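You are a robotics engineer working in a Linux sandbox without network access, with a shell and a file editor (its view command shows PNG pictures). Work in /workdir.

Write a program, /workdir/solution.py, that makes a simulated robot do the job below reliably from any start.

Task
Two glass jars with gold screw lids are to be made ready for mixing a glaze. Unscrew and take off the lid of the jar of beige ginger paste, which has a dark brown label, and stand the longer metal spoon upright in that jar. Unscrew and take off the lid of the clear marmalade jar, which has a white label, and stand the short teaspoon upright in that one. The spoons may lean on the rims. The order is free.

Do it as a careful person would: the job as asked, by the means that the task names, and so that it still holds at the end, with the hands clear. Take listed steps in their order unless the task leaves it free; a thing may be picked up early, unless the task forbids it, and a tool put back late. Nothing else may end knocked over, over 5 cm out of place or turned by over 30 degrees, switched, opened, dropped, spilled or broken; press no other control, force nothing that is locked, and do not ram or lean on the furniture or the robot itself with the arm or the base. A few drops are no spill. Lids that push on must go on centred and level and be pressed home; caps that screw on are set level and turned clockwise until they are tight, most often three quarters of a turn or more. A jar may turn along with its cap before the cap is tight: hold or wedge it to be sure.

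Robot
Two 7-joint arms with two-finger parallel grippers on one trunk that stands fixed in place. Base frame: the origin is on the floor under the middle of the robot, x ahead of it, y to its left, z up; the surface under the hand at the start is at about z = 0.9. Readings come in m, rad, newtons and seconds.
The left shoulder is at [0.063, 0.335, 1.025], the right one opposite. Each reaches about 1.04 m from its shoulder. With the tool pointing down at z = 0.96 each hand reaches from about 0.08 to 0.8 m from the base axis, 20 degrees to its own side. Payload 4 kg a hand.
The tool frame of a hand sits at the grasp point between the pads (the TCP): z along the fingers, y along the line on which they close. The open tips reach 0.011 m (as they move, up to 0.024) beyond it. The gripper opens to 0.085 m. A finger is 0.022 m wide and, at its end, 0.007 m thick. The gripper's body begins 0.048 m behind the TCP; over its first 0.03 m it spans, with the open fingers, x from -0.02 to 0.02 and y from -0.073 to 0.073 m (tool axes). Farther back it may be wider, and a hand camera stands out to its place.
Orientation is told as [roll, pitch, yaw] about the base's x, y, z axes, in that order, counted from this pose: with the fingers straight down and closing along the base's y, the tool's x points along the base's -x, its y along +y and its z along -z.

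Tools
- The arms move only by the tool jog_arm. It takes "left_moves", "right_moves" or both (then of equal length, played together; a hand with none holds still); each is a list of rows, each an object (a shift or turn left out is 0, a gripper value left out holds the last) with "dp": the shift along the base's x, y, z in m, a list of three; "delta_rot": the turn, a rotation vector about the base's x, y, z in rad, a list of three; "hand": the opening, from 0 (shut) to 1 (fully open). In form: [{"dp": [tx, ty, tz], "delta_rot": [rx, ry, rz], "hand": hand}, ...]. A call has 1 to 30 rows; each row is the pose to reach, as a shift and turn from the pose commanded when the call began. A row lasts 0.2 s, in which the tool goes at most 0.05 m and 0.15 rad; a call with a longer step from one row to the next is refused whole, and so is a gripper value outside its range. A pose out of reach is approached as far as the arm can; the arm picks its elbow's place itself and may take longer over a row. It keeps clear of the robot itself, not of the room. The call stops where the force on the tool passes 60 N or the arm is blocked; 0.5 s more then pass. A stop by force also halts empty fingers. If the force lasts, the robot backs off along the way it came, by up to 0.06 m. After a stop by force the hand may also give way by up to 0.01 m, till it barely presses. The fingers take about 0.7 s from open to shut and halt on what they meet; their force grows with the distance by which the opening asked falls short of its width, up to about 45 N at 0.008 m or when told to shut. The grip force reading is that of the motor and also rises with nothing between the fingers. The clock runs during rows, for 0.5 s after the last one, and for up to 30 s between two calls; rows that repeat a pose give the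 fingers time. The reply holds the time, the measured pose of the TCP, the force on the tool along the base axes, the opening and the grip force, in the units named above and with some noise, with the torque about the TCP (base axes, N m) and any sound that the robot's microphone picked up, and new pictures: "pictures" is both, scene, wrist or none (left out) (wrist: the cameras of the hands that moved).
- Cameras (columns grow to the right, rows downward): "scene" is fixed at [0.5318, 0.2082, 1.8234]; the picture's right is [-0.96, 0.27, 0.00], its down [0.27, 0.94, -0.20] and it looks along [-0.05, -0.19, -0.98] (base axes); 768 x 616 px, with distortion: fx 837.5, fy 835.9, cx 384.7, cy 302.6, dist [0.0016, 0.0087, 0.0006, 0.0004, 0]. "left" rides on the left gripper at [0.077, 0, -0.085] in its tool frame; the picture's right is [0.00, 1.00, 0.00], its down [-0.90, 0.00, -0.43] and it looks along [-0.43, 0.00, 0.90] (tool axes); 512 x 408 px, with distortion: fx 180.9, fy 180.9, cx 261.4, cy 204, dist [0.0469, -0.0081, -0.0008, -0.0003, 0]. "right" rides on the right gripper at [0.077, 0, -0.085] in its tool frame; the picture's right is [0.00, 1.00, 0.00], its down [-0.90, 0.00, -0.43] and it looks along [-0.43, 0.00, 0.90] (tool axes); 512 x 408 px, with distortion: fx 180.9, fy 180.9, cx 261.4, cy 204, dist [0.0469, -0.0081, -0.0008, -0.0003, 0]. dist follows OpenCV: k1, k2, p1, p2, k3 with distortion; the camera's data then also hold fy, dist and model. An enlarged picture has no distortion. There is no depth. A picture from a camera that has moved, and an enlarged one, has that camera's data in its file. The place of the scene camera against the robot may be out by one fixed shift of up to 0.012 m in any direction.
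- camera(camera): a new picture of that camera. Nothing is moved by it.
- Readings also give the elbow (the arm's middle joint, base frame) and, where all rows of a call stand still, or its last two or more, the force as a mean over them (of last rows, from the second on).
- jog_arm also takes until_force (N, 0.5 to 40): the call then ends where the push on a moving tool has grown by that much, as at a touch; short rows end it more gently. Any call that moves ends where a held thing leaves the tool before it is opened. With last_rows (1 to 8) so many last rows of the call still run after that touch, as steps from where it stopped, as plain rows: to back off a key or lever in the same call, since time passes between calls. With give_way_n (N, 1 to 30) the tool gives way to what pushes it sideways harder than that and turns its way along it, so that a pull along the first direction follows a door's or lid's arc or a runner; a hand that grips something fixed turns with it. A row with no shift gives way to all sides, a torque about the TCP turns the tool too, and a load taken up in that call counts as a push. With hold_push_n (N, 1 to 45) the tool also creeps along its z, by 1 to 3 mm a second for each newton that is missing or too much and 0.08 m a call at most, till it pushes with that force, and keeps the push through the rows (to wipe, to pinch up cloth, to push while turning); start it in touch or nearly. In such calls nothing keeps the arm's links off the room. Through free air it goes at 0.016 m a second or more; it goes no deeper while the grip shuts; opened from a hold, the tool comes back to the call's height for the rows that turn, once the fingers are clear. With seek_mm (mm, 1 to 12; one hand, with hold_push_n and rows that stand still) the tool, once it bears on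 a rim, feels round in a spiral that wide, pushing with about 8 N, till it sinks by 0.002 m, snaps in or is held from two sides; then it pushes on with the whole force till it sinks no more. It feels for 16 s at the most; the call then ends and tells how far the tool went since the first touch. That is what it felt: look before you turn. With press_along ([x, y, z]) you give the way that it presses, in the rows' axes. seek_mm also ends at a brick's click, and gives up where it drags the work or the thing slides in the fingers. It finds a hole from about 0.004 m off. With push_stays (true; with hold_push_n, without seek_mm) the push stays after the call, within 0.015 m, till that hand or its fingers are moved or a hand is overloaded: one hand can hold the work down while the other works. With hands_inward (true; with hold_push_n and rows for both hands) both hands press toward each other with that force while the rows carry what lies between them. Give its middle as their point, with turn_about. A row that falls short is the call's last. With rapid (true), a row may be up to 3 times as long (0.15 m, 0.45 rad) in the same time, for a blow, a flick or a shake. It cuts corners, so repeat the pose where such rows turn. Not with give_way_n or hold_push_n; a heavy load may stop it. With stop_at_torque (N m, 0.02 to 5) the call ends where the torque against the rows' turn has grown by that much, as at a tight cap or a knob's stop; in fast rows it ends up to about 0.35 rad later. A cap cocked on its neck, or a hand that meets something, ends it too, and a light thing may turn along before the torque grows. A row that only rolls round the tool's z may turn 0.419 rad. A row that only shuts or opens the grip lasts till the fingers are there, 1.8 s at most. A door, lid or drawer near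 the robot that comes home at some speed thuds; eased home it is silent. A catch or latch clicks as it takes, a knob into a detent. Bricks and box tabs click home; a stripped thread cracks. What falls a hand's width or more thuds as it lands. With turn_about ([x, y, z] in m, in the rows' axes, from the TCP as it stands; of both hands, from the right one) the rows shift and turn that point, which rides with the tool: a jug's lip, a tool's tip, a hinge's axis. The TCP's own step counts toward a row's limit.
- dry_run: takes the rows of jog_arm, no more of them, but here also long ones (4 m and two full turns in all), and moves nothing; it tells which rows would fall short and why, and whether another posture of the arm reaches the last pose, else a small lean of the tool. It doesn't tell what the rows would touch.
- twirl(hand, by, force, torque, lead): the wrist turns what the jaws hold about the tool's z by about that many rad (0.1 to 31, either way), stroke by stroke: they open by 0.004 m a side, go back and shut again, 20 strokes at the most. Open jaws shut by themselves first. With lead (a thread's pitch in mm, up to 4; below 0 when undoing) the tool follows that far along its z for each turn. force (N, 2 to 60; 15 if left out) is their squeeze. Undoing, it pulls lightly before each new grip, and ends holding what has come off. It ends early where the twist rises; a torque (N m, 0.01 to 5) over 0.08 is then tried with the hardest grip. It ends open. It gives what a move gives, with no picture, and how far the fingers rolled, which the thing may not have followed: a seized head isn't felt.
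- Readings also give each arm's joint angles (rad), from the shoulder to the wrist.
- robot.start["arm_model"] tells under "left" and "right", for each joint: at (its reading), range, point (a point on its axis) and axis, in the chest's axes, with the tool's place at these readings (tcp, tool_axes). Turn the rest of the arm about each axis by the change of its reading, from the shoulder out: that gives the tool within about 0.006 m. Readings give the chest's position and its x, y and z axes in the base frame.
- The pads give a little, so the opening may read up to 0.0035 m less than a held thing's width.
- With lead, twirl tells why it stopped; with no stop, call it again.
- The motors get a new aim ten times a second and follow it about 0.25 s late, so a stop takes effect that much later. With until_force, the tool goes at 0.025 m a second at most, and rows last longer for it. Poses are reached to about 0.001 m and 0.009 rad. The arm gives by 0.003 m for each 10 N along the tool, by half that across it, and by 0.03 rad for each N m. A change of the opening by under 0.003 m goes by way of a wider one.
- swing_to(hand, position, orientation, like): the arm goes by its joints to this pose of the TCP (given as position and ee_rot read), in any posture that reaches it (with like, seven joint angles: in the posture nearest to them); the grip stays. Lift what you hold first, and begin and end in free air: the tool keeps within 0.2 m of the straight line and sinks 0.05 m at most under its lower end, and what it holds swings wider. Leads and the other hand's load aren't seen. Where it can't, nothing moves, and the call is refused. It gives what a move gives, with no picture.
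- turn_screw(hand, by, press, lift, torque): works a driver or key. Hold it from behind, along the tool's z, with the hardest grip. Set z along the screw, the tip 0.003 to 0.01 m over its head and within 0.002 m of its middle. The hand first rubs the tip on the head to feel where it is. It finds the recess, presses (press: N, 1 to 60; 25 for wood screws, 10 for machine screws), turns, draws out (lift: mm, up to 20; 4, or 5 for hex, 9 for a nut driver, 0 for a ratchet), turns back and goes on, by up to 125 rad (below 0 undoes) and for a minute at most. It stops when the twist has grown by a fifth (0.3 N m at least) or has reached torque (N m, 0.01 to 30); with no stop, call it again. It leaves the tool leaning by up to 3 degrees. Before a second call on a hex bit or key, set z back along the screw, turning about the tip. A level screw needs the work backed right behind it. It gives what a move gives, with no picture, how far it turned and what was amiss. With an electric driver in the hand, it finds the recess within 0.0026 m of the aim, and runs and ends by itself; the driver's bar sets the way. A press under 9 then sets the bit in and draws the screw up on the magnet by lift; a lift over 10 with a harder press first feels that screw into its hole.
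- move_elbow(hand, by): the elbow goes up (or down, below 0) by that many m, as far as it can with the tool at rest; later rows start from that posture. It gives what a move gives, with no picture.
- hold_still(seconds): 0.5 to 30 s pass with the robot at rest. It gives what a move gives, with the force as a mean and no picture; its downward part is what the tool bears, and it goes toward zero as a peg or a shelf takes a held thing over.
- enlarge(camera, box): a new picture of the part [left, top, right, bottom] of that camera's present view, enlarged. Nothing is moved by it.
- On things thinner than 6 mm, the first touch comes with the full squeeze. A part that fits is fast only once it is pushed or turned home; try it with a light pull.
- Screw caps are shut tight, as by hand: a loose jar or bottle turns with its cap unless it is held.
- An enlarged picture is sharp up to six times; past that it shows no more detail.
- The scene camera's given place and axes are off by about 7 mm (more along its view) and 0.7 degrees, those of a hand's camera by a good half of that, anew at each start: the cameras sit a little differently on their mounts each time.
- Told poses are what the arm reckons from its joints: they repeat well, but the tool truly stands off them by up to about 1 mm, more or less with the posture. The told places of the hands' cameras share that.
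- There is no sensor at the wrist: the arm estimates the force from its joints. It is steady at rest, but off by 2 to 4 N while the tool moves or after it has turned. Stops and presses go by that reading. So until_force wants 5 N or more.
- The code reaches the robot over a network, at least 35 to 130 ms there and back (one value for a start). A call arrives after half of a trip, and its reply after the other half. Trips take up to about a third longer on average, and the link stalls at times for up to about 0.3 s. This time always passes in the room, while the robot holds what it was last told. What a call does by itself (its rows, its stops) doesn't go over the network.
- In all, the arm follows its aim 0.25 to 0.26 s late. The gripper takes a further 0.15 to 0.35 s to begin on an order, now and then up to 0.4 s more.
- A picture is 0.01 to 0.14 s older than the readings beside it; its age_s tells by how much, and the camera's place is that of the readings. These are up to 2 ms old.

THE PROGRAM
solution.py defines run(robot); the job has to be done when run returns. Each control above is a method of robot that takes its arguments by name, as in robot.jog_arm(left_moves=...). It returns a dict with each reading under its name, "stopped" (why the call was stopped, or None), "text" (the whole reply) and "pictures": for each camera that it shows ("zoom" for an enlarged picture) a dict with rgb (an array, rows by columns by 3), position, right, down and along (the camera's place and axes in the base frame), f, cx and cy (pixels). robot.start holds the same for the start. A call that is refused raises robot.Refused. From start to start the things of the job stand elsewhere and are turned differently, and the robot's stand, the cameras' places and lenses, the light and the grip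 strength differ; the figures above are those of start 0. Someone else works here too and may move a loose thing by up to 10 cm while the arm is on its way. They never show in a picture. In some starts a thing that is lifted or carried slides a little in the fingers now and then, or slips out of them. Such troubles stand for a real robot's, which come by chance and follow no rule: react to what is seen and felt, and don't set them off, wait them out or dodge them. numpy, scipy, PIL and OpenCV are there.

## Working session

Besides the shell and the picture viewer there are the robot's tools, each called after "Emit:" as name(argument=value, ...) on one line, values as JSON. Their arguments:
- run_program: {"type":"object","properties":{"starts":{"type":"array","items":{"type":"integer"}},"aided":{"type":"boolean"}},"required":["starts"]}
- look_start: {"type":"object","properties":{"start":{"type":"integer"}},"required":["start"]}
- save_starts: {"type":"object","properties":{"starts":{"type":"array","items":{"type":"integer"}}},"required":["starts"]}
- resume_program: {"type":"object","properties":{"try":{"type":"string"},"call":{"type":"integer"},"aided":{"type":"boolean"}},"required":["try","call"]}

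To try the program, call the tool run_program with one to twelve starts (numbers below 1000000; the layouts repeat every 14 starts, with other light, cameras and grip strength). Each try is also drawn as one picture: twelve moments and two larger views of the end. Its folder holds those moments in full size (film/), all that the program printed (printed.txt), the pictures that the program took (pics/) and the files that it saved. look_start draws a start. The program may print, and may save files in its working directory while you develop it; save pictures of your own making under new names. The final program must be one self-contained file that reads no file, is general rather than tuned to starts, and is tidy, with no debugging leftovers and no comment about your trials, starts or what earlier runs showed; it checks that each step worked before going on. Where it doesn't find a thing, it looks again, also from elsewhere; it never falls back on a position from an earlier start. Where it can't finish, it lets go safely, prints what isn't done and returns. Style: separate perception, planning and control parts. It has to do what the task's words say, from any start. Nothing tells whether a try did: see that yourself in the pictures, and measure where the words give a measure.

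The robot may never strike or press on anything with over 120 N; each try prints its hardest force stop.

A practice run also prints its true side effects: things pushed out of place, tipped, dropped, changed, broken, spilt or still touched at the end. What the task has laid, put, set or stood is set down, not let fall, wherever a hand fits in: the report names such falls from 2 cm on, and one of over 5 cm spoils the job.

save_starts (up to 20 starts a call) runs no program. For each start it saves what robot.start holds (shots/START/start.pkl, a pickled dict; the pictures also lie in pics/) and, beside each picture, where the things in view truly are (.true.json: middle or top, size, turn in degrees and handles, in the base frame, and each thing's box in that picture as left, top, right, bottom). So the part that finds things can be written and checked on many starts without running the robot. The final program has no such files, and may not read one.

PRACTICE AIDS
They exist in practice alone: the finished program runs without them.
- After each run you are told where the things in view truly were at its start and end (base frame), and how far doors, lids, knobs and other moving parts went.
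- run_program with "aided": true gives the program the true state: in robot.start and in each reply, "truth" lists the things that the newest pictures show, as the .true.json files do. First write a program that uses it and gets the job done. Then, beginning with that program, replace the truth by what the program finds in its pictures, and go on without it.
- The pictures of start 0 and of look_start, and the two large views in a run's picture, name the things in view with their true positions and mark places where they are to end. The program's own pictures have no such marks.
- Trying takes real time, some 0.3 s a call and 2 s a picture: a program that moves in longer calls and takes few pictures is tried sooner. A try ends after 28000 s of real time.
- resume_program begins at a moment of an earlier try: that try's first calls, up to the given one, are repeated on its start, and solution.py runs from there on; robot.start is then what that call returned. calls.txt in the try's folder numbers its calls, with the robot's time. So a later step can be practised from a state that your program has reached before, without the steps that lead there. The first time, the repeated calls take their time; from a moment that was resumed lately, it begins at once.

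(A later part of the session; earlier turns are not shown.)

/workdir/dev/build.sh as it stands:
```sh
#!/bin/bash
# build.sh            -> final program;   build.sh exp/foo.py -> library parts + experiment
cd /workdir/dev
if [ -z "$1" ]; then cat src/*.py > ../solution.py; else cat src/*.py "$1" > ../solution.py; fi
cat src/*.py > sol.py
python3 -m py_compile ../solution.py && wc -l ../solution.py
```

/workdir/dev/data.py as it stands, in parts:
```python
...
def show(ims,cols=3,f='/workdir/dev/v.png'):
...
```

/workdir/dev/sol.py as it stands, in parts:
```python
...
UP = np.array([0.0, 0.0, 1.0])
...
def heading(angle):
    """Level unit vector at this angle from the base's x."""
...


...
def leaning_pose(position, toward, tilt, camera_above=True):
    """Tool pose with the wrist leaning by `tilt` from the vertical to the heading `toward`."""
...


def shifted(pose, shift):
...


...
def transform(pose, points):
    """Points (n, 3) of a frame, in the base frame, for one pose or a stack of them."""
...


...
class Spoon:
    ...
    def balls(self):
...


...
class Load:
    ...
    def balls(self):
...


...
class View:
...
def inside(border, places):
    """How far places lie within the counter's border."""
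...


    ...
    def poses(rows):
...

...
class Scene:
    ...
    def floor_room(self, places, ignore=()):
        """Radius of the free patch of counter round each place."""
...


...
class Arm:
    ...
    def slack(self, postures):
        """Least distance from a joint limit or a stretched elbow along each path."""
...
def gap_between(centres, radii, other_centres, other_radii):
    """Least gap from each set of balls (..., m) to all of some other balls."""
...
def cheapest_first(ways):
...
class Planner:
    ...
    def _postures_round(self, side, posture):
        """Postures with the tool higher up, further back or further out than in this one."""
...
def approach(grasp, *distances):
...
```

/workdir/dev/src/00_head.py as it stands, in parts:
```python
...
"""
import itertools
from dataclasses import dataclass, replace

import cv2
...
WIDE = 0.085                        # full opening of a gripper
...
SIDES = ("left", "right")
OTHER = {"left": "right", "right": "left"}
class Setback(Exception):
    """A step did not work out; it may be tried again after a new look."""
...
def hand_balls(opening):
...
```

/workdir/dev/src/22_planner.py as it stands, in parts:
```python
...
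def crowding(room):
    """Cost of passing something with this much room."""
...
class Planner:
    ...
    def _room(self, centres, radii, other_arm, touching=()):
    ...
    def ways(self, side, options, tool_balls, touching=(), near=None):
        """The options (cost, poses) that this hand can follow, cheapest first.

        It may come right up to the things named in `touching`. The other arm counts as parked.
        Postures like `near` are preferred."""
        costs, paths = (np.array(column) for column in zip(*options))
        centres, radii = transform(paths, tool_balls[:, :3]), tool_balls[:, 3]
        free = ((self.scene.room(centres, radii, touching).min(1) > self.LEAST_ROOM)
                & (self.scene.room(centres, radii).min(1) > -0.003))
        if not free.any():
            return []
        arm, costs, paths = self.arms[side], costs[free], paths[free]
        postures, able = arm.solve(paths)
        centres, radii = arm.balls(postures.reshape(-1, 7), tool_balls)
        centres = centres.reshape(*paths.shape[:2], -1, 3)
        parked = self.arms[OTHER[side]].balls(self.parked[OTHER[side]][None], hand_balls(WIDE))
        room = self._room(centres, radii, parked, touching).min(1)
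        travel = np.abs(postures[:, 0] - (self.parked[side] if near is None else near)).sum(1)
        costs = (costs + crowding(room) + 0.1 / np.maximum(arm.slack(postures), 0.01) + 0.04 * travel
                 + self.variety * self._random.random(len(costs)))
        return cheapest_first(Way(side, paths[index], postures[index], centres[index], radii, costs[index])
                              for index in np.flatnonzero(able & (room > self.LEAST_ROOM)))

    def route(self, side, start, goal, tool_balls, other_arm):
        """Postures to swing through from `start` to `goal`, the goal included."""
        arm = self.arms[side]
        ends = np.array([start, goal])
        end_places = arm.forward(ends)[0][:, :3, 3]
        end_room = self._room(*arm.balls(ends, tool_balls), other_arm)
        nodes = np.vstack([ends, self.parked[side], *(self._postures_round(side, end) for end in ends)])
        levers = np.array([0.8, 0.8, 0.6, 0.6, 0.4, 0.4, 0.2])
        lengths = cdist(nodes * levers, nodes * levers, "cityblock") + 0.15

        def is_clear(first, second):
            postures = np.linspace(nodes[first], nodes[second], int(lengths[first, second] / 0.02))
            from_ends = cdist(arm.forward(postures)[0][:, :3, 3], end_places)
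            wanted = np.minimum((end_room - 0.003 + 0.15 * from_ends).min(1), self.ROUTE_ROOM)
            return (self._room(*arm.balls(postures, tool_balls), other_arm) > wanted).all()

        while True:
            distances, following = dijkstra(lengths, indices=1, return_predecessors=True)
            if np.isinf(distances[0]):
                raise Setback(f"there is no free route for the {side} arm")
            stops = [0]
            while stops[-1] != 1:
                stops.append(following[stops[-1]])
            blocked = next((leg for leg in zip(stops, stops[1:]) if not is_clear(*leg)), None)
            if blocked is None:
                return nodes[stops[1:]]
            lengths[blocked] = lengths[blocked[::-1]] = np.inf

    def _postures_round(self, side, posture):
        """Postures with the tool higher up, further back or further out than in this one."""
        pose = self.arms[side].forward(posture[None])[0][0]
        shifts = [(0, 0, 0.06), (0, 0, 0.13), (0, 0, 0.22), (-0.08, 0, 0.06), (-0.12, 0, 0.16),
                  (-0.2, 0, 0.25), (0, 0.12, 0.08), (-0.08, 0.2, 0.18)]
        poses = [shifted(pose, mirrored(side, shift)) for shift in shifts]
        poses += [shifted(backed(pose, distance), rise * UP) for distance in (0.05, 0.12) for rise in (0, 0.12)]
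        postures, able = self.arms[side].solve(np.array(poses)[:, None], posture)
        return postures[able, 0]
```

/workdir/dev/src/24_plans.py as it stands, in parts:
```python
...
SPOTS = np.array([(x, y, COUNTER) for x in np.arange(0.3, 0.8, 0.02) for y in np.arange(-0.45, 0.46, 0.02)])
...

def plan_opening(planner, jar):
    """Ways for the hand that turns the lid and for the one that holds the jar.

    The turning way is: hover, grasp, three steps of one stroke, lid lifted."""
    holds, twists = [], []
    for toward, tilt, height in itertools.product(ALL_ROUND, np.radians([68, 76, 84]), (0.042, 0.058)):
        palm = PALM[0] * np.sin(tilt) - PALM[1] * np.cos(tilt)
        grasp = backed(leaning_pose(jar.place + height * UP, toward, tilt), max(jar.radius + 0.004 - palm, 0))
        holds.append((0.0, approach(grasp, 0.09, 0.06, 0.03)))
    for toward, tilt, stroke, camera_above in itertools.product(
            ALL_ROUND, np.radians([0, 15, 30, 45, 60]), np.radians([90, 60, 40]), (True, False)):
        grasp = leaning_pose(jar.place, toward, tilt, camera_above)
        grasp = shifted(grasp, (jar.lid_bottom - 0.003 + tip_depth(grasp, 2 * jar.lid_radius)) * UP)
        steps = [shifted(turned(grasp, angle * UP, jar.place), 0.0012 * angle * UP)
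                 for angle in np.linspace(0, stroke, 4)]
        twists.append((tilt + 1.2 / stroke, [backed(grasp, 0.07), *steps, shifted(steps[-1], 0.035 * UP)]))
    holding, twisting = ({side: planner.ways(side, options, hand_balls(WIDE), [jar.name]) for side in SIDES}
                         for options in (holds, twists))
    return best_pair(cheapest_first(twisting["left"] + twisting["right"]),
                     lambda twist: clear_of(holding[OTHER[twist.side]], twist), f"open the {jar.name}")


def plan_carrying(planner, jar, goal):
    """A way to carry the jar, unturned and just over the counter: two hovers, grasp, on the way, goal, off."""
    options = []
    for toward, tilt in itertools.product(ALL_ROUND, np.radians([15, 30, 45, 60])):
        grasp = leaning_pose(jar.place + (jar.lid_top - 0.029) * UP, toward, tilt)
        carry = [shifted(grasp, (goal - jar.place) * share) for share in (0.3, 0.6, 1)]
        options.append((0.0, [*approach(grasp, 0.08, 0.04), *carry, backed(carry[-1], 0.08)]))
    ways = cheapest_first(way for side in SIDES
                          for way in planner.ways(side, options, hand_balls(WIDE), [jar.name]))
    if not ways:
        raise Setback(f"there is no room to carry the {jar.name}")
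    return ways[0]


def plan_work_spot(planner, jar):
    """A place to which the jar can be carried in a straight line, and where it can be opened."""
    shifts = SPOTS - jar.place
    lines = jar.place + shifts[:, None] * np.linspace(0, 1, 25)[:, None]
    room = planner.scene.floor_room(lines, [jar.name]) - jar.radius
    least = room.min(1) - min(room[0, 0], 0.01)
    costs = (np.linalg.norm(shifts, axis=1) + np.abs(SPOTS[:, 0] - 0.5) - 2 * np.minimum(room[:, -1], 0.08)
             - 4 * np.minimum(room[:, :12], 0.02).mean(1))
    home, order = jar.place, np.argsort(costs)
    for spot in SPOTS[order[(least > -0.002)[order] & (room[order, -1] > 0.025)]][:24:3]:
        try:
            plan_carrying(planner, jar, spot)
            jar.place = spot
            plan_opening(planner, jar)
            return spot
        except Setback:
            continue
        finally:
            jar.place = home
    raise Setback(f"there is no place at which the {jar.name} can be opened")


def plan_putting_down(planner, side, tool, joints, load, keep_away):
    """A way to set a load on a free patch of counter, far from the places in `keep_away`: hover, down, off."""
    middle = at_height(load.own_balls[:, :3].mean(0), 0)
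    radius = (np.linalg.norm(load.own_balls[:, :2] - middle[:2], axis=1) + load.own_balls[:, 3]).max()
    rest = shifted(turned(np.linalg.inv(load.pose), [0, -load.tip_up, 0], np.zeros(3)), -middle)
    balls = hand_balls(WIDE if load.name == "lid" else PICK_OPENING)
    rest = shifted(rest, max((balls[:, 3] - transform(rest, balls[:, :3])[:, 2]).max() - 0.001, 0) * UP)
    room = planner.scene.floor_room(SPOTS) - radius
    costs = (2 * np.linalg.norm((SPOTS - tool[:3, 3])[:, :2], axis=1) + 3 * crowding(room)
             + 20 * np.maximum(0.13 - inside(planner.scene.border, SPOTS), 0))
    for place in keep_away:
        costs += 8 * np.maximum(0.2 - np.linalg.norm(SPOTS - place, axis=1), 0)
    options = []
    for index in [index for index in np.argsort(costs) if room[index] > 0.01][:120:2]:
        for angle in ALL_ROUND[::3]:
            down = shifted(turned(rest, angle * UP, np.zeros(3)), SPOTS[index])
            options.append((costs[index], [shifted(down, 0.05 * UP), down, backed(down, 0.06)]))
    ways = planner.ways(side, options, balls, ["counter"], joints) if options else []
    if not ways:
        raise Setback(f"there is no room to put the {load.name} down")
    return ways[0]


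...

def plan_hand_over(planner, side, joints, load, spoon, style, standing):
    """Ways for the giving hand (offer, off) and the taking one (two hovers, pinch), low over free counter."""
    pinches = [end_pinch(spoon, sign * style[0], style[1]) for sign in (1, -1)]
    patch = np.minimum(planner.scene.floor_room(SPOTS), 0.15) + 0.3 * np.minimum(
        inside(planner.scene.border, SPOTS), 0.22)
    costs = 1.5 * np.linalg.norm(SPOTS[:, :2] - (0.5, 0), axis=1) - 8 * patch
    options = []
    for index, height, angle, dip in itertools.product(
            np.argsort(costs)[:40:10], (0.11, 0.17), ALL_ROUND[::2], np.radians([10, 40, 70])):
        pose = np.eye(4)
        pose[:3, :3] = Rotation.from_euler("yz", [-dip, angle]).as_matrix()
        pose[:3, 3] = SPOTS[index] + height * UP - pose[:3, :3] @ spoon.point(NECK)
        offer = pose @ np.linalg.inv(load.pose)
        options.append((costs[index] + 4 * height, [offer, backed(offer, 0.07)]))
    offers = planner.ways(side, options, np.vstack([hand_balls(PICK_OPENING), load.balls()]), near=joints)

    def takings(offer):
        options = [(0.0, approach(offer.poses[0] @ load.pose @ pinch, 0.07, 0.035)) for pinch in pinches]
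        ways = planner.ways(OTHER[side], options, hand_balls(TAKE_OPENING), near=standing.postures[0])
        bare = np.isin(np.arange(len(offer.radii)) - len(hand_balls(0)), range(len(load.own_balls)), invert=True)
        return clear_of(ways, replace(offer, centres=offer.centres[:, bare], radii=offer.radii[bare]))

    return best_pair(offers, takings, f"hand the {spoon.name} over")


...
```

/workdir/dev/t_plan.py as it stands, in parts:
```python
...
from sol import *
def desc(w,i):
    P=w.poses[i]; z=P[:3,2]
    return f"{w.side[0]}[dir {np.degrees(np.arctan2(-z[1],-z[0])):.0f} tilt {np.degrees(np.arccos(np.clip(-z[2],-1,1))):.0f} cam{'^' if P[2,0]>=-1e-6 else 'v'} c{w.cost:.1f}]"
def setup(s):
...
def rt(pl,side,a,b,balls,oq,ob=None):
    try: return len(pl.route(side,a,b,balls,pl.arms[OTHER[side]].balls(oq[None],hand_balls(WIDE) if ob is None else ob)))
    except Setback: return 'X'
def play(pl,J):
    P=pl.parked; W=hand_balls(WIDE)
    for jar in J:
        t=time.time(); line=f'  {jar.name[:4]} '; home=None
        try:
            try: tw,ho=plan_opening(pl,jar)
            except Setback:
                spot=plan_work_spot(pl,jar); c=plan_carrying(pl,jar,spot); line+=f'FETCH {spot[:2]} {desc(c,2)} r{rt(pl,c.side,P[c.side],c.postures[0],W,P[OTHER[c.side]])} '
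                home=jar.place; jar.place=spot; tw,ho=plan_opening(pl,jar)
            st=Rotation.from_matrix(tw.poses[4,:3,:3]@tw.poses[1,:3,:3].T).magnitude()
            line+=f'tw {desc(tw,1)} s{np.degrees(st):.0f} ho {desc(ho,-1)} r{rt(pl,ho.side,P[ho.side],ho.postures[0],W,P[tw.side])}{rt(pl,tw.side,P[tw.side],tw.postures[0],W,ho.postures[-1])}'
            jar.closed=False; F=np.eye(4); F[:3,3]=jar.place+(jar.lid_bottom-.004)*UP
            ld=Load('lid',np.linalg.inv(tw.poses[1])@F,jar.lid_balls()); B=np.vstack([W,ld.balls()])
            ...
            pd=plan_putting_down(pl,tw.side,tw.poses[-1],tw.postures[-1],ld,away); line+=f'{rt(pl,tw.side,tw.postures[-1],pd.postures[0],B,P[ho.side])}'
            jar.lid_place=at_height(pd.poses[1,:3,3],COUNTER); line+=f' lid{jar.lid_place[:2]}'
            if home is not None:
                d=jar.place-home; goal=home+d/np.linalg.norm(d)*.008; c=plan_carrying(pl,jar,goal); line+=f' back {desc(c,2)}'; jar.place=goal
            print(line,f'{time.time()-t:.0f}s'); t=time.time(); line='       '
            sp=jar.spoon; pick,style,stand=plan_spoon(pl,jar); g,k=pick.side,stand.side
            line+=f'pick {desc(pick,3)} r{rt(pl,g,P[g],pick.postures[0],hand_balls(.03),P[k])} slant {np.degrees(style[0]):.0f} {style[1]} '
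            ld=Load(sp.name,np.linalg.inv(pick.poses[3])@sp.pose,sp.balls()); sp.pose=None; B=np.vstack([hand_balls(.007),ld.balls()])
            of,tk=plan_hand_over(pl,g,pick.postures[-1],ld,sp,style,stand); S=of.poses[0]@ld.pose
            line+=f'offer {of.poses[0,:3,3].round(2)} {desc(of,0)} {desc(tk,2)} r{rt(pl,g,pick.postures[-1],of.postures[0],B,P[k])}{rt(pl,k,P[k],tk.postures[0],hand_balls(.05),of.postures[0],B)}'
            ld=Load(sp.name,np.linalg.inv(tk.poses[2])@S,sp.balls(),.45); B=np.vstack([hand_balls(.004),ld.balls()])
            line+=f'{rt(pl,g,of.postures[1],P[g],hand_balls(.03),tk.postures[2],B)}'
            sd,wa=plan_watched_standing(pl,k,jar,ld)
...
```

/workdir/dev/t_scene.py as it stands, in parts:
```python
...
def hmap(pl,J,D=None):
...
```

```bash
cd /workdir/dev; python3 - <<'E'
p='src/24_plans.py'; s=open(p).read()
s=s.replace('''def plan_opening(''','''@contextmanager
def supposing(jar, place):
    """Plan as if the jar stood at this place, or nowhere."""
    true_place, jar.place = jar.place, place
    try:
        yield
    finally:
        jar.place = true_place


def plan_opening(''')
s=s.replace('''    ways = cheapest_first(way for side in SIDES
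                          for way in planner.ways(side, options, hand_balls(WIDE), [jar.name]))
''','''    with supposing(jar, None):
        ways = cheapest_first(way for side in SIDES for way in planner.ways(side, options, hand_balls(WIDE)))
''')
a=s.index("    shifts = SPOTS - jar.place"); b=s.index("def plan_putting_down")
s=s[:a]+'''    shifts = SPOTS - jar.place
    lines = jar.place + shifts[:, None] * np.linspace(0, 1, 40)[:, None]
    room = planner.scene.floor_room(lines, [jar.name]) - jar.radius
    least, last = room.min(1), room[:, -1]
    costs = (np.linalg.norm(shifts, axis=1) + 1.5 * np.abs(SPOTS[:, 0] - 0.5) - 3 * np.minimum(last, 0.08)
             - 20 * np.minimum(least, 0.01))
    usable = [index for index in np.argsort(costs) if least[index] > min(room[0, 0], 0) - 0.001]
    for spot in SPOTS[usable[:24:2]]:
        with suppress(Setback):
            plan_carrying(planner, jar, spot)
            with supposing(jar, spot):
                plan_opening(planner, jar)
            return spot
    raise Setback(f"there is no place at which the {jar.name} can be opened")


'''+s[b:]
open(p,'w').write(s)
p='src/00_head.py'; s=open(p).read()
s=s.replace("import itertools\n","import itertools\nfrom contextlib import contextmanager, suppress\n")
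open(p,'w').write(s)
p='t_plan.py'; s=open(p).read()
s=s.replace('''    except Setback: return 'X\'''','''    except Setback:
        if DBG:
            arm=pl.arms[side]; oa=pl.arms[OTHER[side]].balls(oq[None],hand_balls(WIDE) if ob is None else ob); Q=np.linspace(a,b,15); c,r=arm.balls(Q,balls)
            print('   X',side,a.round(1),b.round(1),'\\n    scene',(pl.scene.room(c,r)*1000).round(),'\\n    other',(gap_between(c,r,*oa)*1000).round(),'\\n    trunk',(gap_between(c,r,pl._trunk[:,:3],pl._trunk[:,3])*1000).round(),[len(pl._postures_round(side,e)) for e in (a,b)])
        return 'X\'''').replace("def desc","DBG=1\ndef desc")
open(p,'w').write(s)
E
./build.sh; (python3 t_plan.py 1 16 17 18 14 > p1.log 2>&1 &  python3 t_plan.py 6 8 9 10 12 > p2.log 2>&1; wait); cat p1.log p2.log | sed 's/dir //g; s/tilt //g; s/cam//g; s/\. /  /g; s/  */ /g'
```

```text
1174 ../solution.py
1 cupboard [0.668 1.398]
 marm tw r[-150 15 ^ c1.4] s90 ho l[75 68 ^ c1.4] r1112 lid[ 0.52 -0.05] 3s
 pick l[-180 0 ^ c0.3] r1 slant 35 True offer [0.63 0.04 1.02] l[120 70 v c-0.2] r[-124 40 ^ c0.6] r211 in r[-180 35 ^ c0.5] w l[75 65 ^ c-0.7] r211 5s
 X right [ 1.2 0.9 0 1.5 1.3 1.4 -2.4] [-0.1 -0.3 0 1.5 -0 1.5 0.1] 
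 scene [ 28 -6 -5 1 -1 -0 -7 -1 -5 6 27 54 87 122 148.] 
 other [ 22 22 -4 -5 -3 -25 -18 6 37 78 127 178 209 227 246.] 
 trunk [47 47 47 47 46 46 45 45 45 44 44 43 43 43 42.] [11, 4]
 ging FETCH [ 0.62 -0.03] r[-135 30 ^ c1.0] r1 tw l[120 15 ^ c2.0] s60 ho r[150 76 ^ c1.3] r21X2 lid[0.48 0.05] back r[-135 30 ^ c1.1] 6s
 pick l[-180 0 ^ c0.5] r1 slant 50 False offer [0.66 0.12 1.02] l[120 40 v c-0.5] r[-117 66 v c0.9] r211 in r[-135 50 v c1.2] w l[135 65 ^ c-0.5] r211 5s
16 cupboard [0.683 1.396]
 marm tw r[-180 0 ^ c1.2] s90 ho l[105 84 ^ c1.9] r2122 lid[ 0.48 -0.01] 2s
 pick r[-180 0 ^ c0.3] r1 slant 35 True offer [0.61 0.1 1.02] r[-120 70 v c-0.5] l[124 40 ^ c0.7] r211 in l[135 35 ^ c0.4] w r[-120 65 ^ c-0.2] r211 4s
 ging FETCH [ 0.58 -0.09] r[-120 30 ^ c2.9] r2 tw r[-180 0 ^ c1.5] s90 ho l[90 76 ^ c1.2] r1112 lid[0.54 0.09] back r[-120 30 ^ c1.4] 6s
 pick l[-180 0 ^ c0.2] r1 slant 50 False offer [0.72 0.14 1.01] l[90 70 v c0.1] r[-164 53 v c0.6] r212 in r[-135 50 v c1.0] w l[135 65 ^ c-0.5] r311 4s
17 cupboard [0.631 1.398]
 marm tw r[-180 0 ^ c1.2] s90 ho l[60 84 ^ c1.7] r1112 lid[ 0.46 -0.07] 3s
 pick r[-180 0 ^ c0.3] r2 slant 35 True offer [0.54 0.08 1.02] r[-120 40 v c-0.6] l[102 58 ^ c0.7] r111 in l[135 35 ^ c0.5] w r[-105 65 ^ c-0.2] r211 3s
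 ging !!! there is no place at which the ginger paste jar can be opened 2s
18 cupboard [0.583 1.397]
 marm FETCH [ 0.38 -0.17] l[150 15 ^ c0.5] r1 tw r[-135 15 ^ c1.7] s90 ho l[90 68 ^ c2.0] r1112 lid[0.38 0.03] back l[135 15 ^ c0.4] 7s
 pick r[-180 0 ^ c0.1] r1 slant 35 True offer [0.64 0.14 1.02] r[-120 40 v c-0.4] l[102 58 ^ c0.8] r121 in l[60 35 ^ c0.7] w r[-120 35 ^ c2.8] r411 4s
 ging FETCH [ 0.52 -0.11] r[-120 30 ^ c2.9] r2 tw r[-135 15 ^ c2.6] s40 ho l[75 68 ^ c0.9] r1112 lid[0.58 0.07] back r[-120 30 ^ c2.9] 5s
 pick l[-180 0 ^ c0.2] r1 slant 50 False offer [ 0.5 -0.04 1.07] l[90 70 v c-0.2] r[-164 53 v c0.7] r211 in r[-135 50 v c0.9] w l[135 65 ^ c-0.4] r211 4s
14 cupboard [0.629 1.396]
 marm tw r[-150 15 ^ c1.9] s60 ho l[60 68 ^ c1.5] r1112 lid[0.44 0.13] 2s
 pick l[-180 0 ^ c0.3] r1 slant 35 True offer [0.67 0.14 1.02] l[120 70 v c-0.5] r[-124 40 ^ c0.9] r241 in r[-180 35 ^ c0.5] w l[75 65 ^ c-0.7] r211 4s
 ging tw r[-150 15 ^ c2.7] s40 ho l[75 76 ^ c1.2] r1212 lid[0.52 0.05] 2s
 pick l[-180 0 ^ c0.1] r1 slant 35 True offer [0.65 0.18 1.01] l[120 70 v c-0.3] r[-124 40 ^ c0.7] r241 in r[-165 35 ^ c0.5] w l[90 65 ^ c-0.7] r212 4s
6 cupboard [0.633 1.398]
 marm tw r[180 15 ^ c1.6] s90 ho l[45 68 ^ c1.5] r1112 lid[ 0.48 -0.07] 2s
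 pick r[-180 0 ^ c0.2] r1 slant 35 True offer [0.52 0.06 1.02] r[-120 40 v c-0.4] l[102 58 ^ c0.8] r111 in l[120 35 ^ c0.4] w r[-120 50 ^ c-0.1] r211 2s
 X right [ 1.1 1 0 1.2 1.3 1.4 -2.3] [-0.1 -0.3 0 1.5 -0 1.5 0.1] 
 scene [ 33 -9 -4 17 13 22 14 26 26 42 47 53 58 81 111.] 
 other [ 23 14 -21 -29 -22 -63 -39 -10 43 99 155 209 235 250 262.] 
 trunk [48 48 47 47 47 46 46 45 45 44 44 43 43 43 43.] [12, 4]
 ging tw l[120 30 ^ c2.5] s60 ho r[150 76 ^ c2.1] r22X2 lid[0.56 0.05] 2s
 pick l[-180 0 ^ c0.2] r1 slant 50 False offer [0.46 0.22 1.02] l[90 40 v c-0.4] r[-147 66 v c0.9] r111 in r[-180 50 v c0.6] w l[90 65 ^ c-0.5] r221 5s
8 cupboard [0.656 1.4 ]
 marm tw r[-165 15 ^ c1.5] s90 ho l[60 68 ^ c1.4] r1113 lid[ 0.48 -0.09] 2s
 X left [-0.1 -0.3 0 1.5 -0 1.5 0.1] [ 0.1 0.8 -0 0.9 -0.2 1.4 1.2] 
 scene [227 217 190 164 142 124 101 84 78 67 43 17 3 6 29.] 
 other [488 493 499 505 511 518 524 531 527 521 516 513 510 501 492.] 
 trunk [44 44 44 44 43 43 43 43 42 42 42 42 42 42 41.] [4, 7]
 pick l[105 15 ^ c0.7] rX slant 35 True offer [0.54 0.02 1.02] l[90 55 v c-0.1] r[-154 40 ^ c0.9] r211 in r[165 35 ^ c0.6] w l[60 65 ^ c-0.6] r211 4s
 ging tw r[-150 45 ^ c2.7] s60 ho l[90 76 ^ c1.3] r1213 lid[0.74 0.17] 2s
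 pick l[-180 0 ^ c0.2] r1 slant 50 False offer [0.56 0.14 1.01] l[90 70 v c-0.2] r[-164 53 v c0.6] r221 in r[-135 50 v c0.6] w l[120 65 ^ c-0.6] r311 5s
9 cupboard [0.633 1.396]
 X left [ 0.2 1 -0 1 -0.9 1.8 2.2] [-0.1 -0.3 0 1.5 -0 1.5 0.1] 
 scene [ 37 53 76 91 50 22 24 53 87 125 140 159 177 197 223.] 
 other [ 65 68 83 97 109 124 136 152 172 194 218 243 270 299 327.] 
 trunk [41 41 42 42 42 42 42 42 42 43 43 43 44 44 44.] [4, 4]
 marm tw r[180 15 ^ c1.5] s90 ho l[45 68 ^ c2.2] r21X2 lid[0.48 0.09] 3s
 pick l[-180 0 ^ c0.2] r1 slant 35 True offer [0.65 0.1 1.02] l[120 70 v c-0.5] r[-124 40 ^ c0.7] r211 in r[180 35 ^ c0.5] w l[75 65 ^ c-0.7] r211 4s
 X right [-0.1 0.8 -0.2 0.8 -0.6 1.6 1.7] [ 0.5 0.7 -0.1 1.3 -0.3 0.3 0.5] 
 scene [ 21 6 -10 -15 -16 -15 -12 -8 -2 6 18 31 41 43 47.] 
 other [470 461 452 446 441 437 428 418 408 398 389 370 350 330 312.] 
 trunk [46 46 46 46 46 46 46 46 46 47 47 47 47 47 47.] [4, 12]
 ging tw r[-135 45 ^ c2.8] s60 ho l[105 68 ^ c1.5] r111X lid[0.7 0.11] 1s
 X right [-0.1 -0.3 0 1.5 -0 1.5 0.1] [-0.3 0.7 -0 1 -0.8 1.7 1.9] 
 scene [127 113 102 93 83 74 65 62 66 65 39 15 -1 6 30.] 
 other [249 232 213 192 173 158 146 138 134 132 134 139 142 139 137.] 
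 trunk [42 43 43 43 43 44 44 44 44 44 44 45 45 45 45.] [4, 3]
 pick r[-179 30 v c1.5] r2 slant 50 True offer [0.58 0.2 1.02] r[-120 40 v c0.1] l[110 84 ^ c0.9] r211 in l[150 50 ^ c0.5] w r[-90 50 ^ c0.2] r3X1 3s
10 cupboard [0.683 1.398]
 marm tw r[-150 15 ^ c1.5] s90 ho l[75 68 ^ c1.4] r1112 lid[0.5 0.03] 3s
 pick r[-176 15 ^ c0.7] r2 slant 35 True offer [0.5 0.2 1.02] r[-90 55 v c-0.4] l[154 40 ^ c0.8] r211 in l[120 35 ^ c0.4] w r[-120 50 ^ c-0.0] r211 3s
 X right [ 1.2 1 0 1.3 1.3 1.5 -2.3] [-0.1 -0.3 0 1.5 -0 1.5 0.1] 
 scene [ 49 -10 -6 18 10 9 1 -7 1 11 20 45 73 103 136.] 
 other [ 34 29 -8 -13 -8 -24 -7 29 64 112 165 217 250 270 291.] 
 trunk [46 45 45 44 44 44 43 43 43 43 43 43 44 44 44.] [11, 4]
 ging FETCH [0.64 0.01] l[150 45 ^ c0.5] r1 tw l[120 15 ^ c2.1] s60 ho r[150 76 ^ c1.4] r21X2 lid[0.54 0.15] back l[150 45 ^ c0.5] 5s
 X left [-0.1 -0.3 0 1.5 -0 1.5 0.1] [ 0.2 0.8 0 0.8 -0 1.6 -1.5] 
 scene [227 230 217 191 169 150 126 106 95 87 61 33 10 5 24.] 
 other [488 493 499 505 512 518 525 532 530 526 523 514 503 492 483.] 
 trunk [43 43 43 43 43 43 44 44 44 44 44 44 45 45 45.] [4, 5]
 pick l[-180 0 ^ c0.5] rX slant 65 True offer [0.64 0.04 1.07] l[90 70 v c-0.0] r[-171 67 ^ c0.7] r221 in r[-150 65 ^ c0.8] w l[120 65 ^ c-0.7] r212 3s
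12 cupboard [0.636 1.397]
 X right [ 1.3 0.9 0 1.6 1.2 1.5 -2.5] [-0.1 -0.3 0 1.5 -0 1.5 0.1] 
 scene [ 49 -7 -8 17 42 14 21 25 21 23 37 54 75 99 125.] 
 other [ 13 16 -6 -5 -16 -24 -18 10 44 82 131 182 211 233 253.] 
 trunk [33 46 45 45 44 44 44 43 43 43 43 43 44 44 44.] [11, 4]
 marm tw l[-180 0 ^ c1.5] s90 ho r[150 76 ^ c1.7] r22X2 lid[0.44 0.05] 3s
 pick r[-180 0 ^ c0.2] r1 slant 35 True !!! there is no room to hand the teaspoon over 1s
 X right [-0.1 1 -1 0.8 0.1 1.2 1.1] [ 0.9 0.8 0 1.2 0.5 0.5 -0.7] 
 scene [ 21 -5 -25 -26 -16 -18 -21 -18 -11 -3 6 17 25 35 47.] 
 other [372 362 350 336 325 314 287 263 239 217 197 179 163 149 136.] 
 trunk [41 41 42 42 42 42 43 43 43 43 44 44 44 44 45.] [8, 12]
 ging tw r[-150 45 ^ c2.8] s60 ho l[90 68 ^ c1.1] r111X lid[0.64 0.23] 2s
 pick l[-180 0 ^ c0.7] r1 slant 50 False offer [0.46 0.24 1.02] l[90 40 ^ c-0.2] r[-147 66 v c0.9] r111 in r[-165 50 v c0.6] w l[105 65 ^ c-0.6] r211 4s
```

```bash
cd /workdir/dev; python3 - <<'E'
p='src/22_planner.py'; s=open(p).read()
a=s.index("    def route(")
s=s[:a]+'''    def route(self, side, start, goal, tool_balls, other_arm):
        """Postures to swing through from `start` to `goal`, the goal included."""
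        arm = self.arms[side]
        levers = np.array([0.8, 0.8, 0.6, 0.6, 0.4, 0.4, 0.2])      # about how far a radian moves the arm
        ends = np.array([start, goal])
        end_room = self._room(*arm.balls(ends, tool_balls), other_arm)

        def spare_room(postures):
            ramp = end_room - 0.003 + 0.05 * cdist(postures * levers, ends * levers)
            wanted = np.minimum(ramp.min(1), self.ROUTE_ROOM)
            return self._room(*arm.balls(postures, tool_balls), other_arm) - wanted

        def is_clear(first, second):
            postures = np.linspace(first, second, int(np.abs(second - first) @ levers / 0.015) + 2)
            return all((spare_room(some) > 0).all() for some in (postures[::5], postures))

        if is_clear(start, goal):
            return [goal]
        for scatter in (0.3, 0.5, 0.8):
            shares = np.clip(self._random.uniform(-0.4, 1.4, (400, 1)), 0, 1)
            stops = start + (goal - start) * shares + self._random.normal(size=(400, 7)) * (
                scatter * self._random.random((400, 1)))
            stops = stops[(arm.slack(stops[:, None]) > arm.LIMIT_MARGIN) & (spare_room(stops) > 0.01)]
            nodes = np.vstack([ends, stops[:150]])
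            found = shortest_chain(nodes, cdist(nodes * levers, nodes * levers) + 0.1, is_clear)
            if found is not None:
                return found
        raise Setback(f"there is no free route for the {side} arm")


def shortest_chain(nodes, lengths, is_clear):
    """The nodes after the first on the shortest chain of clear legs to the second; None if none is found."""
    clear = set()
    for _ in range(700):
        distances, following = dijkstra(lengths, indices=1, return_predecessors=True)
        if np.isinf(distances[0]):
            break
        chain = [0]
        while chain[-1] != 1:
            chain.append(following[chain[-1]])
        for leg in set(zip(chain, chain[1:])) - clear:
            if not is_clear(*nodes[list(leg)]):
                lengths[leg] = lengths[leg[::-1]] = np.inf
                break
            clear.add(leg)
        else:
            return nodes[chain[1:]]
    return None
'''
s=s.replace("0.04 * travel","0.08 * travel")
open(p,'w').write(s)
p='src/24_plans.py'; s=open(p).read()
s=s.replace('''def plan_putting_down(''','''def spot_costs(scene, *places):
    """Costs of the spots: by their distances from these places, and for being near the counter's edge."""
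    return (20 * np.maximum(0.13 - inside(scene.border, SPOTS), 0)
            + sum(2 * np.linalg.norm((SPOTS - place)[:, :2], axis=1) for place in places))


def plan_putting_down(''')
s=s.replace('''    costs = (2 * np.linalg.norm((SPOTS - tool[:3, 3])[:, :2], axis=1) + 3 * crowding(room)
             + 20 * np.maximum(0.13 - inside(planner.scene.border, SPOTS), 0))
''','''    costs = spot_costs(planner.scene, tool[:3, 3]) + 3 * crowding(room)
''')
s=s.replace('''    patch = np.minimum(planner.scene.floor_room(SPOTS), 0.15) + 0.3 * np.minimum(
        inside(planner.scene.border, SPOTS), 0.22)
    costs = 1.5 * np.linalg.norm(SPOTS[:, :2] - (0.5, 0), axis=1) - 8 * patch
''','''    costs = (spot_costs(planner.scene, tool[:3, 3], standing.poses[0, :3, 3])
             + 8 * np.maximum(0.13 - planner.scene.floor_room(SPOTS), 0))
''').replace("np.argsort(costs)[:40:10]","np.argsort(costs)[[0, 8, 25, 60, 120]]").replace("def plan_hand_over(planner, side, joints,","def plan_hand_over(planner, side, tool, joints,")
open(p,'w').write(s)
p='t_plan.py'; s=open(p).read()
s=s.replace(",[len(pl._postures_round(side,e)) for e in (a,b)]","").replace("plan_hand_over(pl,g,pick.postures[-1]","plan_hand_over(pl,g,pick.poses[-1],pick.postures[-1]")
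s=s.replace("    try: return len(pl.route(side,a,b,balls,pl.arms[OTHER[side]].balls(oq[None],hand_balls(WIDE) if ob is None else ob)))","    t=time.time()\n    try: n=len(pl.route(side,a,b,balls,pl.arms[OTHER[side]].balls(oq[None],hand_balls(WIDE) if ob is None else ob))); return str(n)+(f'({time.time()-t:.0f}s)' if time.time()-t>2 else '')")
open(p,'w').write(s)
E
./build.sh; (python3 t_plan.py 1 16 18 14 > p1.log 2>&1 &  python3 t_plan.py 6 8 9 10 12 > p2.log 2>&1; wait); cat p1.log p2.log | sed 's/dir //g; s/tilt //g; s/cam//g; s/\. /  /g; s/  */ /g'; python3 - <<'E'
from t_plan import *
from t_scene import hmap
D,pl,J=setup(17); jar=J[1]; J[0].closed=False; J[0].spoon.standing=True; sc=pl.scene
for a in (150,155,160,165,170):
    print(a,((sc.floor_room(jar.place+heading(np.radians(a))*np.arange(0,.15,.01)[:,None],[jar.name])-jar.radius)*1000).round().astype(int))
show([hmap(pl,J)],1)
E
```

```text
1189 ../solution.py
1 cupboard [0.668 1.398]
 marm tw r[-150 15 ^ c1.5] s90 ho l[75 68 ^ c1.6] r1112 lid[ 0.52 -0.05] 3s
 pick l[-180 0 ^ c0.4] r1 slant 35 True offer [0.63 0.04 1.02] l[120 70 v c2.0] r[-124 40 ^ c0.7] r211 in r[-180 35 ^ c0.7] w l[75 65 ^ c-0.5] r211 5s
 ging FETCH [ 0.62 -0.03] r[-135 30 ^ c1.1] r1 tw r[-150 30 ^ c2.4] s60 ho l[75 68 ^ c1.2] r1112 lid[0.54 0.25] back r[-135 30 ^ c1.2] 6s
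 pick l[-180 0 ^ c0.8] r1 slant 50 False offer [0.6 0.1 1.01] l[90 70 v c2.1] r[-164 53 v c0.8] r211 in r[-135 50 v c1.4] w l[135 65 ^ c-0.3] r211 4s
16 cupboard [0.683 1.396]
 marm tw r[-120 15 ^ c1.6] s90 ho l[105 68 ^ c1.7] r1112 lid[ 0.48 -0.01] 3s
 pick r[-180 0 ^ c0.4] r1 slant 35 True offer [ 0.52 -0.11 1.02] r[-120 10 v c1.9] l[95 82 ^ c1.0] r111 in l[135 35 ^ c0.6] w r[-120 65 ^ c-0.0] r3(2s)11 6s
 ging FETCH [ 0.58 -0.09] r[-120 30 ^ c3.0] r1 tw r[-180 0 ^ c1.6] s90 ho l[90 76 ^ c1.5] r1112 lid[0.48 0.11] back r[-120 30 ^ c1.5] 6s
 pick l[-180 0 ^ c0.3] r1 slant 50 False offer [0.64 0.02 1.01] l[90 70 v c2.4] r[-164 53 v c0.8] r211 in r[-135 50 v c1.2] w l[135 65 ^ c-0.3] r211 4s
18 cupboard [0.583 1.397]
 marm FETCH [ 0.38 -0.17] l[150 15 ^ c0.6] r1 tw r[-135 15 ^ c1.8] s90 ho l[90 68 ^ c2.3] r1112 lid[0.38 0.03] back l[135 15 ^ c0.6] 8s
 pick r[-180 0 ^ c0.2] r1 slant 35 True offer [ 0.48 -0.07 1.02] r[-120 10 v c1.7] l[95 82 ^ c1.1] r111 in l[60 35 ^ c0.9] w r[-120 35 ^ c2.9] r211 4s
 ging FETCH [ 0.52 -0.11] r[-120 30 ^ c3.0] r2 tw r[-135 15 ^ c2.7] s40 ho l[75 68 ^ c1.1] r1112 lid[0.58 0.07] back r[-120 30 ^ c3.0] 6s
 pick l[-180 0 ^ c0.3] r1 slant 50 False offer [ 0.5 -0.04 1.07] l[90 70 v c2.1] r[-164 53 v c0.8] r211 in r[-135 50 v c1.1] w l[135 65 ^ c-0.2] r211 3s
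14 cupboard [0.629 1.396]
 marm tw r[-150 15 ^ c1.9] s60 ho l[60 68 ^ c1.7] r1112 lid[0.44 0.13] 2s
 pick l[-180 0 ^ c0.5] r1 slant 35 True offer [0.46 0.04 1.02] l[90 70 v c1.8] r[-154 40 ^ c1.0] r211 in r[-180 35 ^ c0.7] w l[75 65 ^ c-0.5] r211 4s
 ging tw r[-150 15 ^ c2.8] s40 ho l[75 76 ^ c1.4] r1212 lid[0.6 0.11] 2s
 pick l[-180 0 ^ c0.1] r1 slant 35 True offer [0.52 0.28 1.02] l[120 40 v c1.8] r[-102 58 ^ c0.7] r121 in r[-165 35 ^ c0.6] w l[90 65 ^ c-0.5] r212 5s
6 cupboard [0.633 1.398]
 marm tw r[180 15 ^ c1.7] s90 ho l[45 68 ^ c1.7] r1112 lid[ 0.46 -0.11] 3s
 pick r[-180 0 ^ c0.3] r1 slant 35 True offer [0.43 0.05 1.02] r[-150 40 v c1.8] l[72 58 ^ c1.1] r111 in l[120 35 ^ c0.5] w r[-120 50 ^ c0.1] r211 5s
 ging tw l[120 30 ^ c2.6] s60 ho r[150 76 ^ c2.3] r2132 lid[0.56 0.05] 3s
 pick l[-180 0 ^ c0.3] r1 slant 50 False offer [0.52 0.24 1.02] l[90 40 v c1.7] r[-147 66 v c1.1] r111 in r[-180 50 v c0.8] w l[90 65 ^ c-0.3] r221 3s
8 cupboard [0.656 1.4 ]
 marm tw r[-165 15 ^ c1.6] s90 ho l[60 68 ^ c1.6] r1112 lid[ 0.48 -0.09] 2s
 pick l[105 15 ^ c0.8] r2 slant 35 True offer [0.67 0.18 1.02] l[120 55 v c2.4] r[-124 40 ^ c1.0] r111 in r[180 35 ^ c0.8] w l[75 65 ^ c-0.5] r111 5s
 ging tw r[-150 45 ^ c2.8] s60 ho l[90 68 ^ c1.5] r1213 lid[0.74 0.17] 3s
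 pick l[-180 0 ^ c0.3] r1 slant 50 True offer [0.58 0.14 1.02] l[90 40 v c1.6] r[-147 66 ^ c1.0] r111 in r[-150 50 ^ c0.7] w l[105 65 ^ c-0.6] r211 6s
9 cupboard [0.633 1.396]
 marm tw r[180 15 ^ c1.6] s90 ho l[45 68 ^ c2.5] r2122 lid[0.48 0.09] 3s
 pick l[-180 0 ^ c0.3] r1 slant 35 True offer [0.44 0.26 1.02] l[120 40 v c2.2] r[-102 58 ^ c0.9] r111 in r[180 35 ^ c0.7] w l[75 65 ^ c-0.5] r211 6s
 ging tw r[-135 45 ^ c2.9] s60 ho l[105 68 ^ c1.7] r1112 lid[0.6 0.15] 2s
 pick r[-179 30 v c1.7] r2 slant 50 True offer [ 0.56 -0.02 1.08] r[-120 40 v c2.5] l[110 84 ^ c1.0] r211 in l[150 50 ^ c0.7] w r[-90 50 ^ c0.4] r221 4s
10 cupboard [0.683 1.398]
 marm tw r[-150 15 ^ c1.5] s90 ho l[75 68 ^ c1.6] r1112 lid[0.5 0.03] 3s
 pick r[-176 15 ^ c0.8] r2 slant 35 True offer [ 0.58 -0.06 1.03] r[-120 25 v c1.9] l[102 58 ^ c0.9] r211 in l[120 35 ^ c0.5] w r[-120 50 ^ c0.2] r211 4s
 X right [ 1.2 1 0 1.3 1.3 1.5 -2.3] [-0.1 -0.3 0 1.5 -0 1.5 0.1] 
 scene [ 49 -10 -6 18 10 9 1 -7 1 11 20 45 73 103 136.] 
 other [ 34 29 -8 -13 -8 -24 -7 29 64 112 165 217 250 270 291.] 
 trunk [46 45 45 44 44 44 43 43 43 43 43 43 44 44 44.]
 ging FETCH [0.64 0.01] l[165 45 ^ c0.6] r1 tw l[120 15 ^ c2.2] s60 ho r[150 76 ^ c1.7] r31X2 lid[0.54 0.15] back l[150 45 ^ c0.6] 14s
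 pick l[-180 0 ^ c0.6] r2 slant 65 True offer [0.68 0.24 1.02] l[120 40 v c1.3] r[-130 74 ^ c0.8] r121 in r[-150 65 ^ c0.9] w l[120 65 ^ c-0.5] r212 3s
12 cupboard [0.636 1.397]
 marm tw l[-180 0 ^ c1.6] s90 ho r[150 76 ^ c2.0] r223(3s)2 lid[0.44 0.05] 6s
 pick r[-180 0 ^ c0.3] r1 slant 35 True offer [ 0.44 -0.12 1.08] r[-120 40 v c2.3] l[102 58 ^ c0.8] r111 in l[150 35 ^ c0.5] w r[-90 50 ^ c-0.0] r211 3s
 ging tw r[-150 30 ^ c3.1] s40 ho l[90 68 ^ c1.4] r1112 lid[0.6 0.19] 1s
 pick l[-180 0 ^ c0.8] r1 slant 50 True offer [0.44 0.24 1.02] l[90 40 ^ c1.7] r[-147 66 ^ c1.0] r111 in r[-150 50 ^ c0.9] w l[105 65 ^ c-0.5] r111 4s
150 [ 8  2 -4 -7 -7 -4  2  9 17 25 33 39 44 49 54]
155 [ 8  2 -2 -4 -4  0  6 13 20 25 27 31 35 39 43]
160 [ 8  3 -1 -2  0  4 10 16 17 17 19 22 25 29 32]
165 [ 8  4  1  1  3  8 11 11 10  9 10 13 15 18 20]
170 [ 8  5  3  3  6 11  8  5  3  2  2  3  5  7  9]
```

```bash
cd /workdir/dev; python3 - <<'E'
from t_plan import *
np.set_printoptions(linewidth=200)
for s in (17,18,16,1):
  D,pl,J=setup(s); jar=J[1]; J[0].closed=False; J[0].spoon.standing=True; sc=pl.scene
  W=hand_balls(WIDE); C=hand_balls(.075)
  for a in (157,165):
    best=[]
    for tilt in (8,15,22,30,38):
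        for toward in np.radians(np.arange(180,290,7.5)):
            g=leaning_pose(jar.place + (jar.lid_top - 0.029) * UP, toward, np.radians(tilt)); P=np.array(approach(g,.08,.04,.02))
            r1=sc.room(transform(P,W[:,:3]),W[:,3],[jar.name]).min()
            P=np.array([shifted(g,heading(np.radians(a))*d+UP*.006) for d in np.arange(0,.2,.01)])
            R=sc.room(transform(P,C[:,:3])[:,:,None],C[:,3:],[jar.name]); k=np.unravel_index(R.argmin(),R.shape)
            best.append((round(min(r1,R.min())*1000),tilt,round(np.degrees(toward)),round(r1*1000),round(R.min()*1000),int(k[0]),int(k[1])))
    print(s,a,sorted(best)[::-1][:4])
E
```

```text
17 157 [(15, 22, 248, 15, 18, 0, 23), (13, 22, 240, 13, 17, 0, 23), (13, 22, 225, 13, 13, 11, 5), (12, 22, 255, 12, 16, 0, 9)]
17 165 [(14, 22, 248, 15, 14, 12, 5), (12, 22, 255, 12, 16, 0, 9), (9, 22, 262, 9, 11, 0, 9), (9, 22, 240, 13, 9, 12, 5)]
18 157 [(19, 22, 255, 19, 20, 19, 19), (18, 22, 262, 18, 19, 3, 4), (18, 22, 248, 18, 19, 19, 19), (18, 22, 240, 18, 19, 19, 19)]
18 165 [(12, 22, 248, 18, 12, 19, 12), (11, 22, 255, 19, 11, 19, 12), (9, 22, 240, 18, 9, 15, 5), (7, 22, 262, 18, 7, 18, 8)]
16 157 [(19, 22, 255, 19, 22, 2, 23), (17, 22, 262, 17, 17, 3, 4), (17, 22, 248, 17, 21, 0, 23), (16, 22, 240, 16, 19, 0, 23)]
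16 165 [(18, 22, 255, 19, 18, 14, 5), (13, 22, 248, 17, 13, 14, 5), (12, 22, 262, 17, 12, 4, 4), (7, 22, 270, 13, 7, 4, 4)]
1 157 [(17, 22, 255, 17, 20, 2, 4), (15, 22, 262, 16, 15, 3, 4), (15, 22, 248, 15, 19, 0, 23), (14, 22, 240, 14, 18, 0, 23)]
1 165 [(16, 22, 255, 17, 16, 15, 5), (11, 22, 262, 16, 11, 5, 4), (11, 22, 248, 15, 11, 15, 5), (9, 30, 255, 15, 9, 5, 19)]
```

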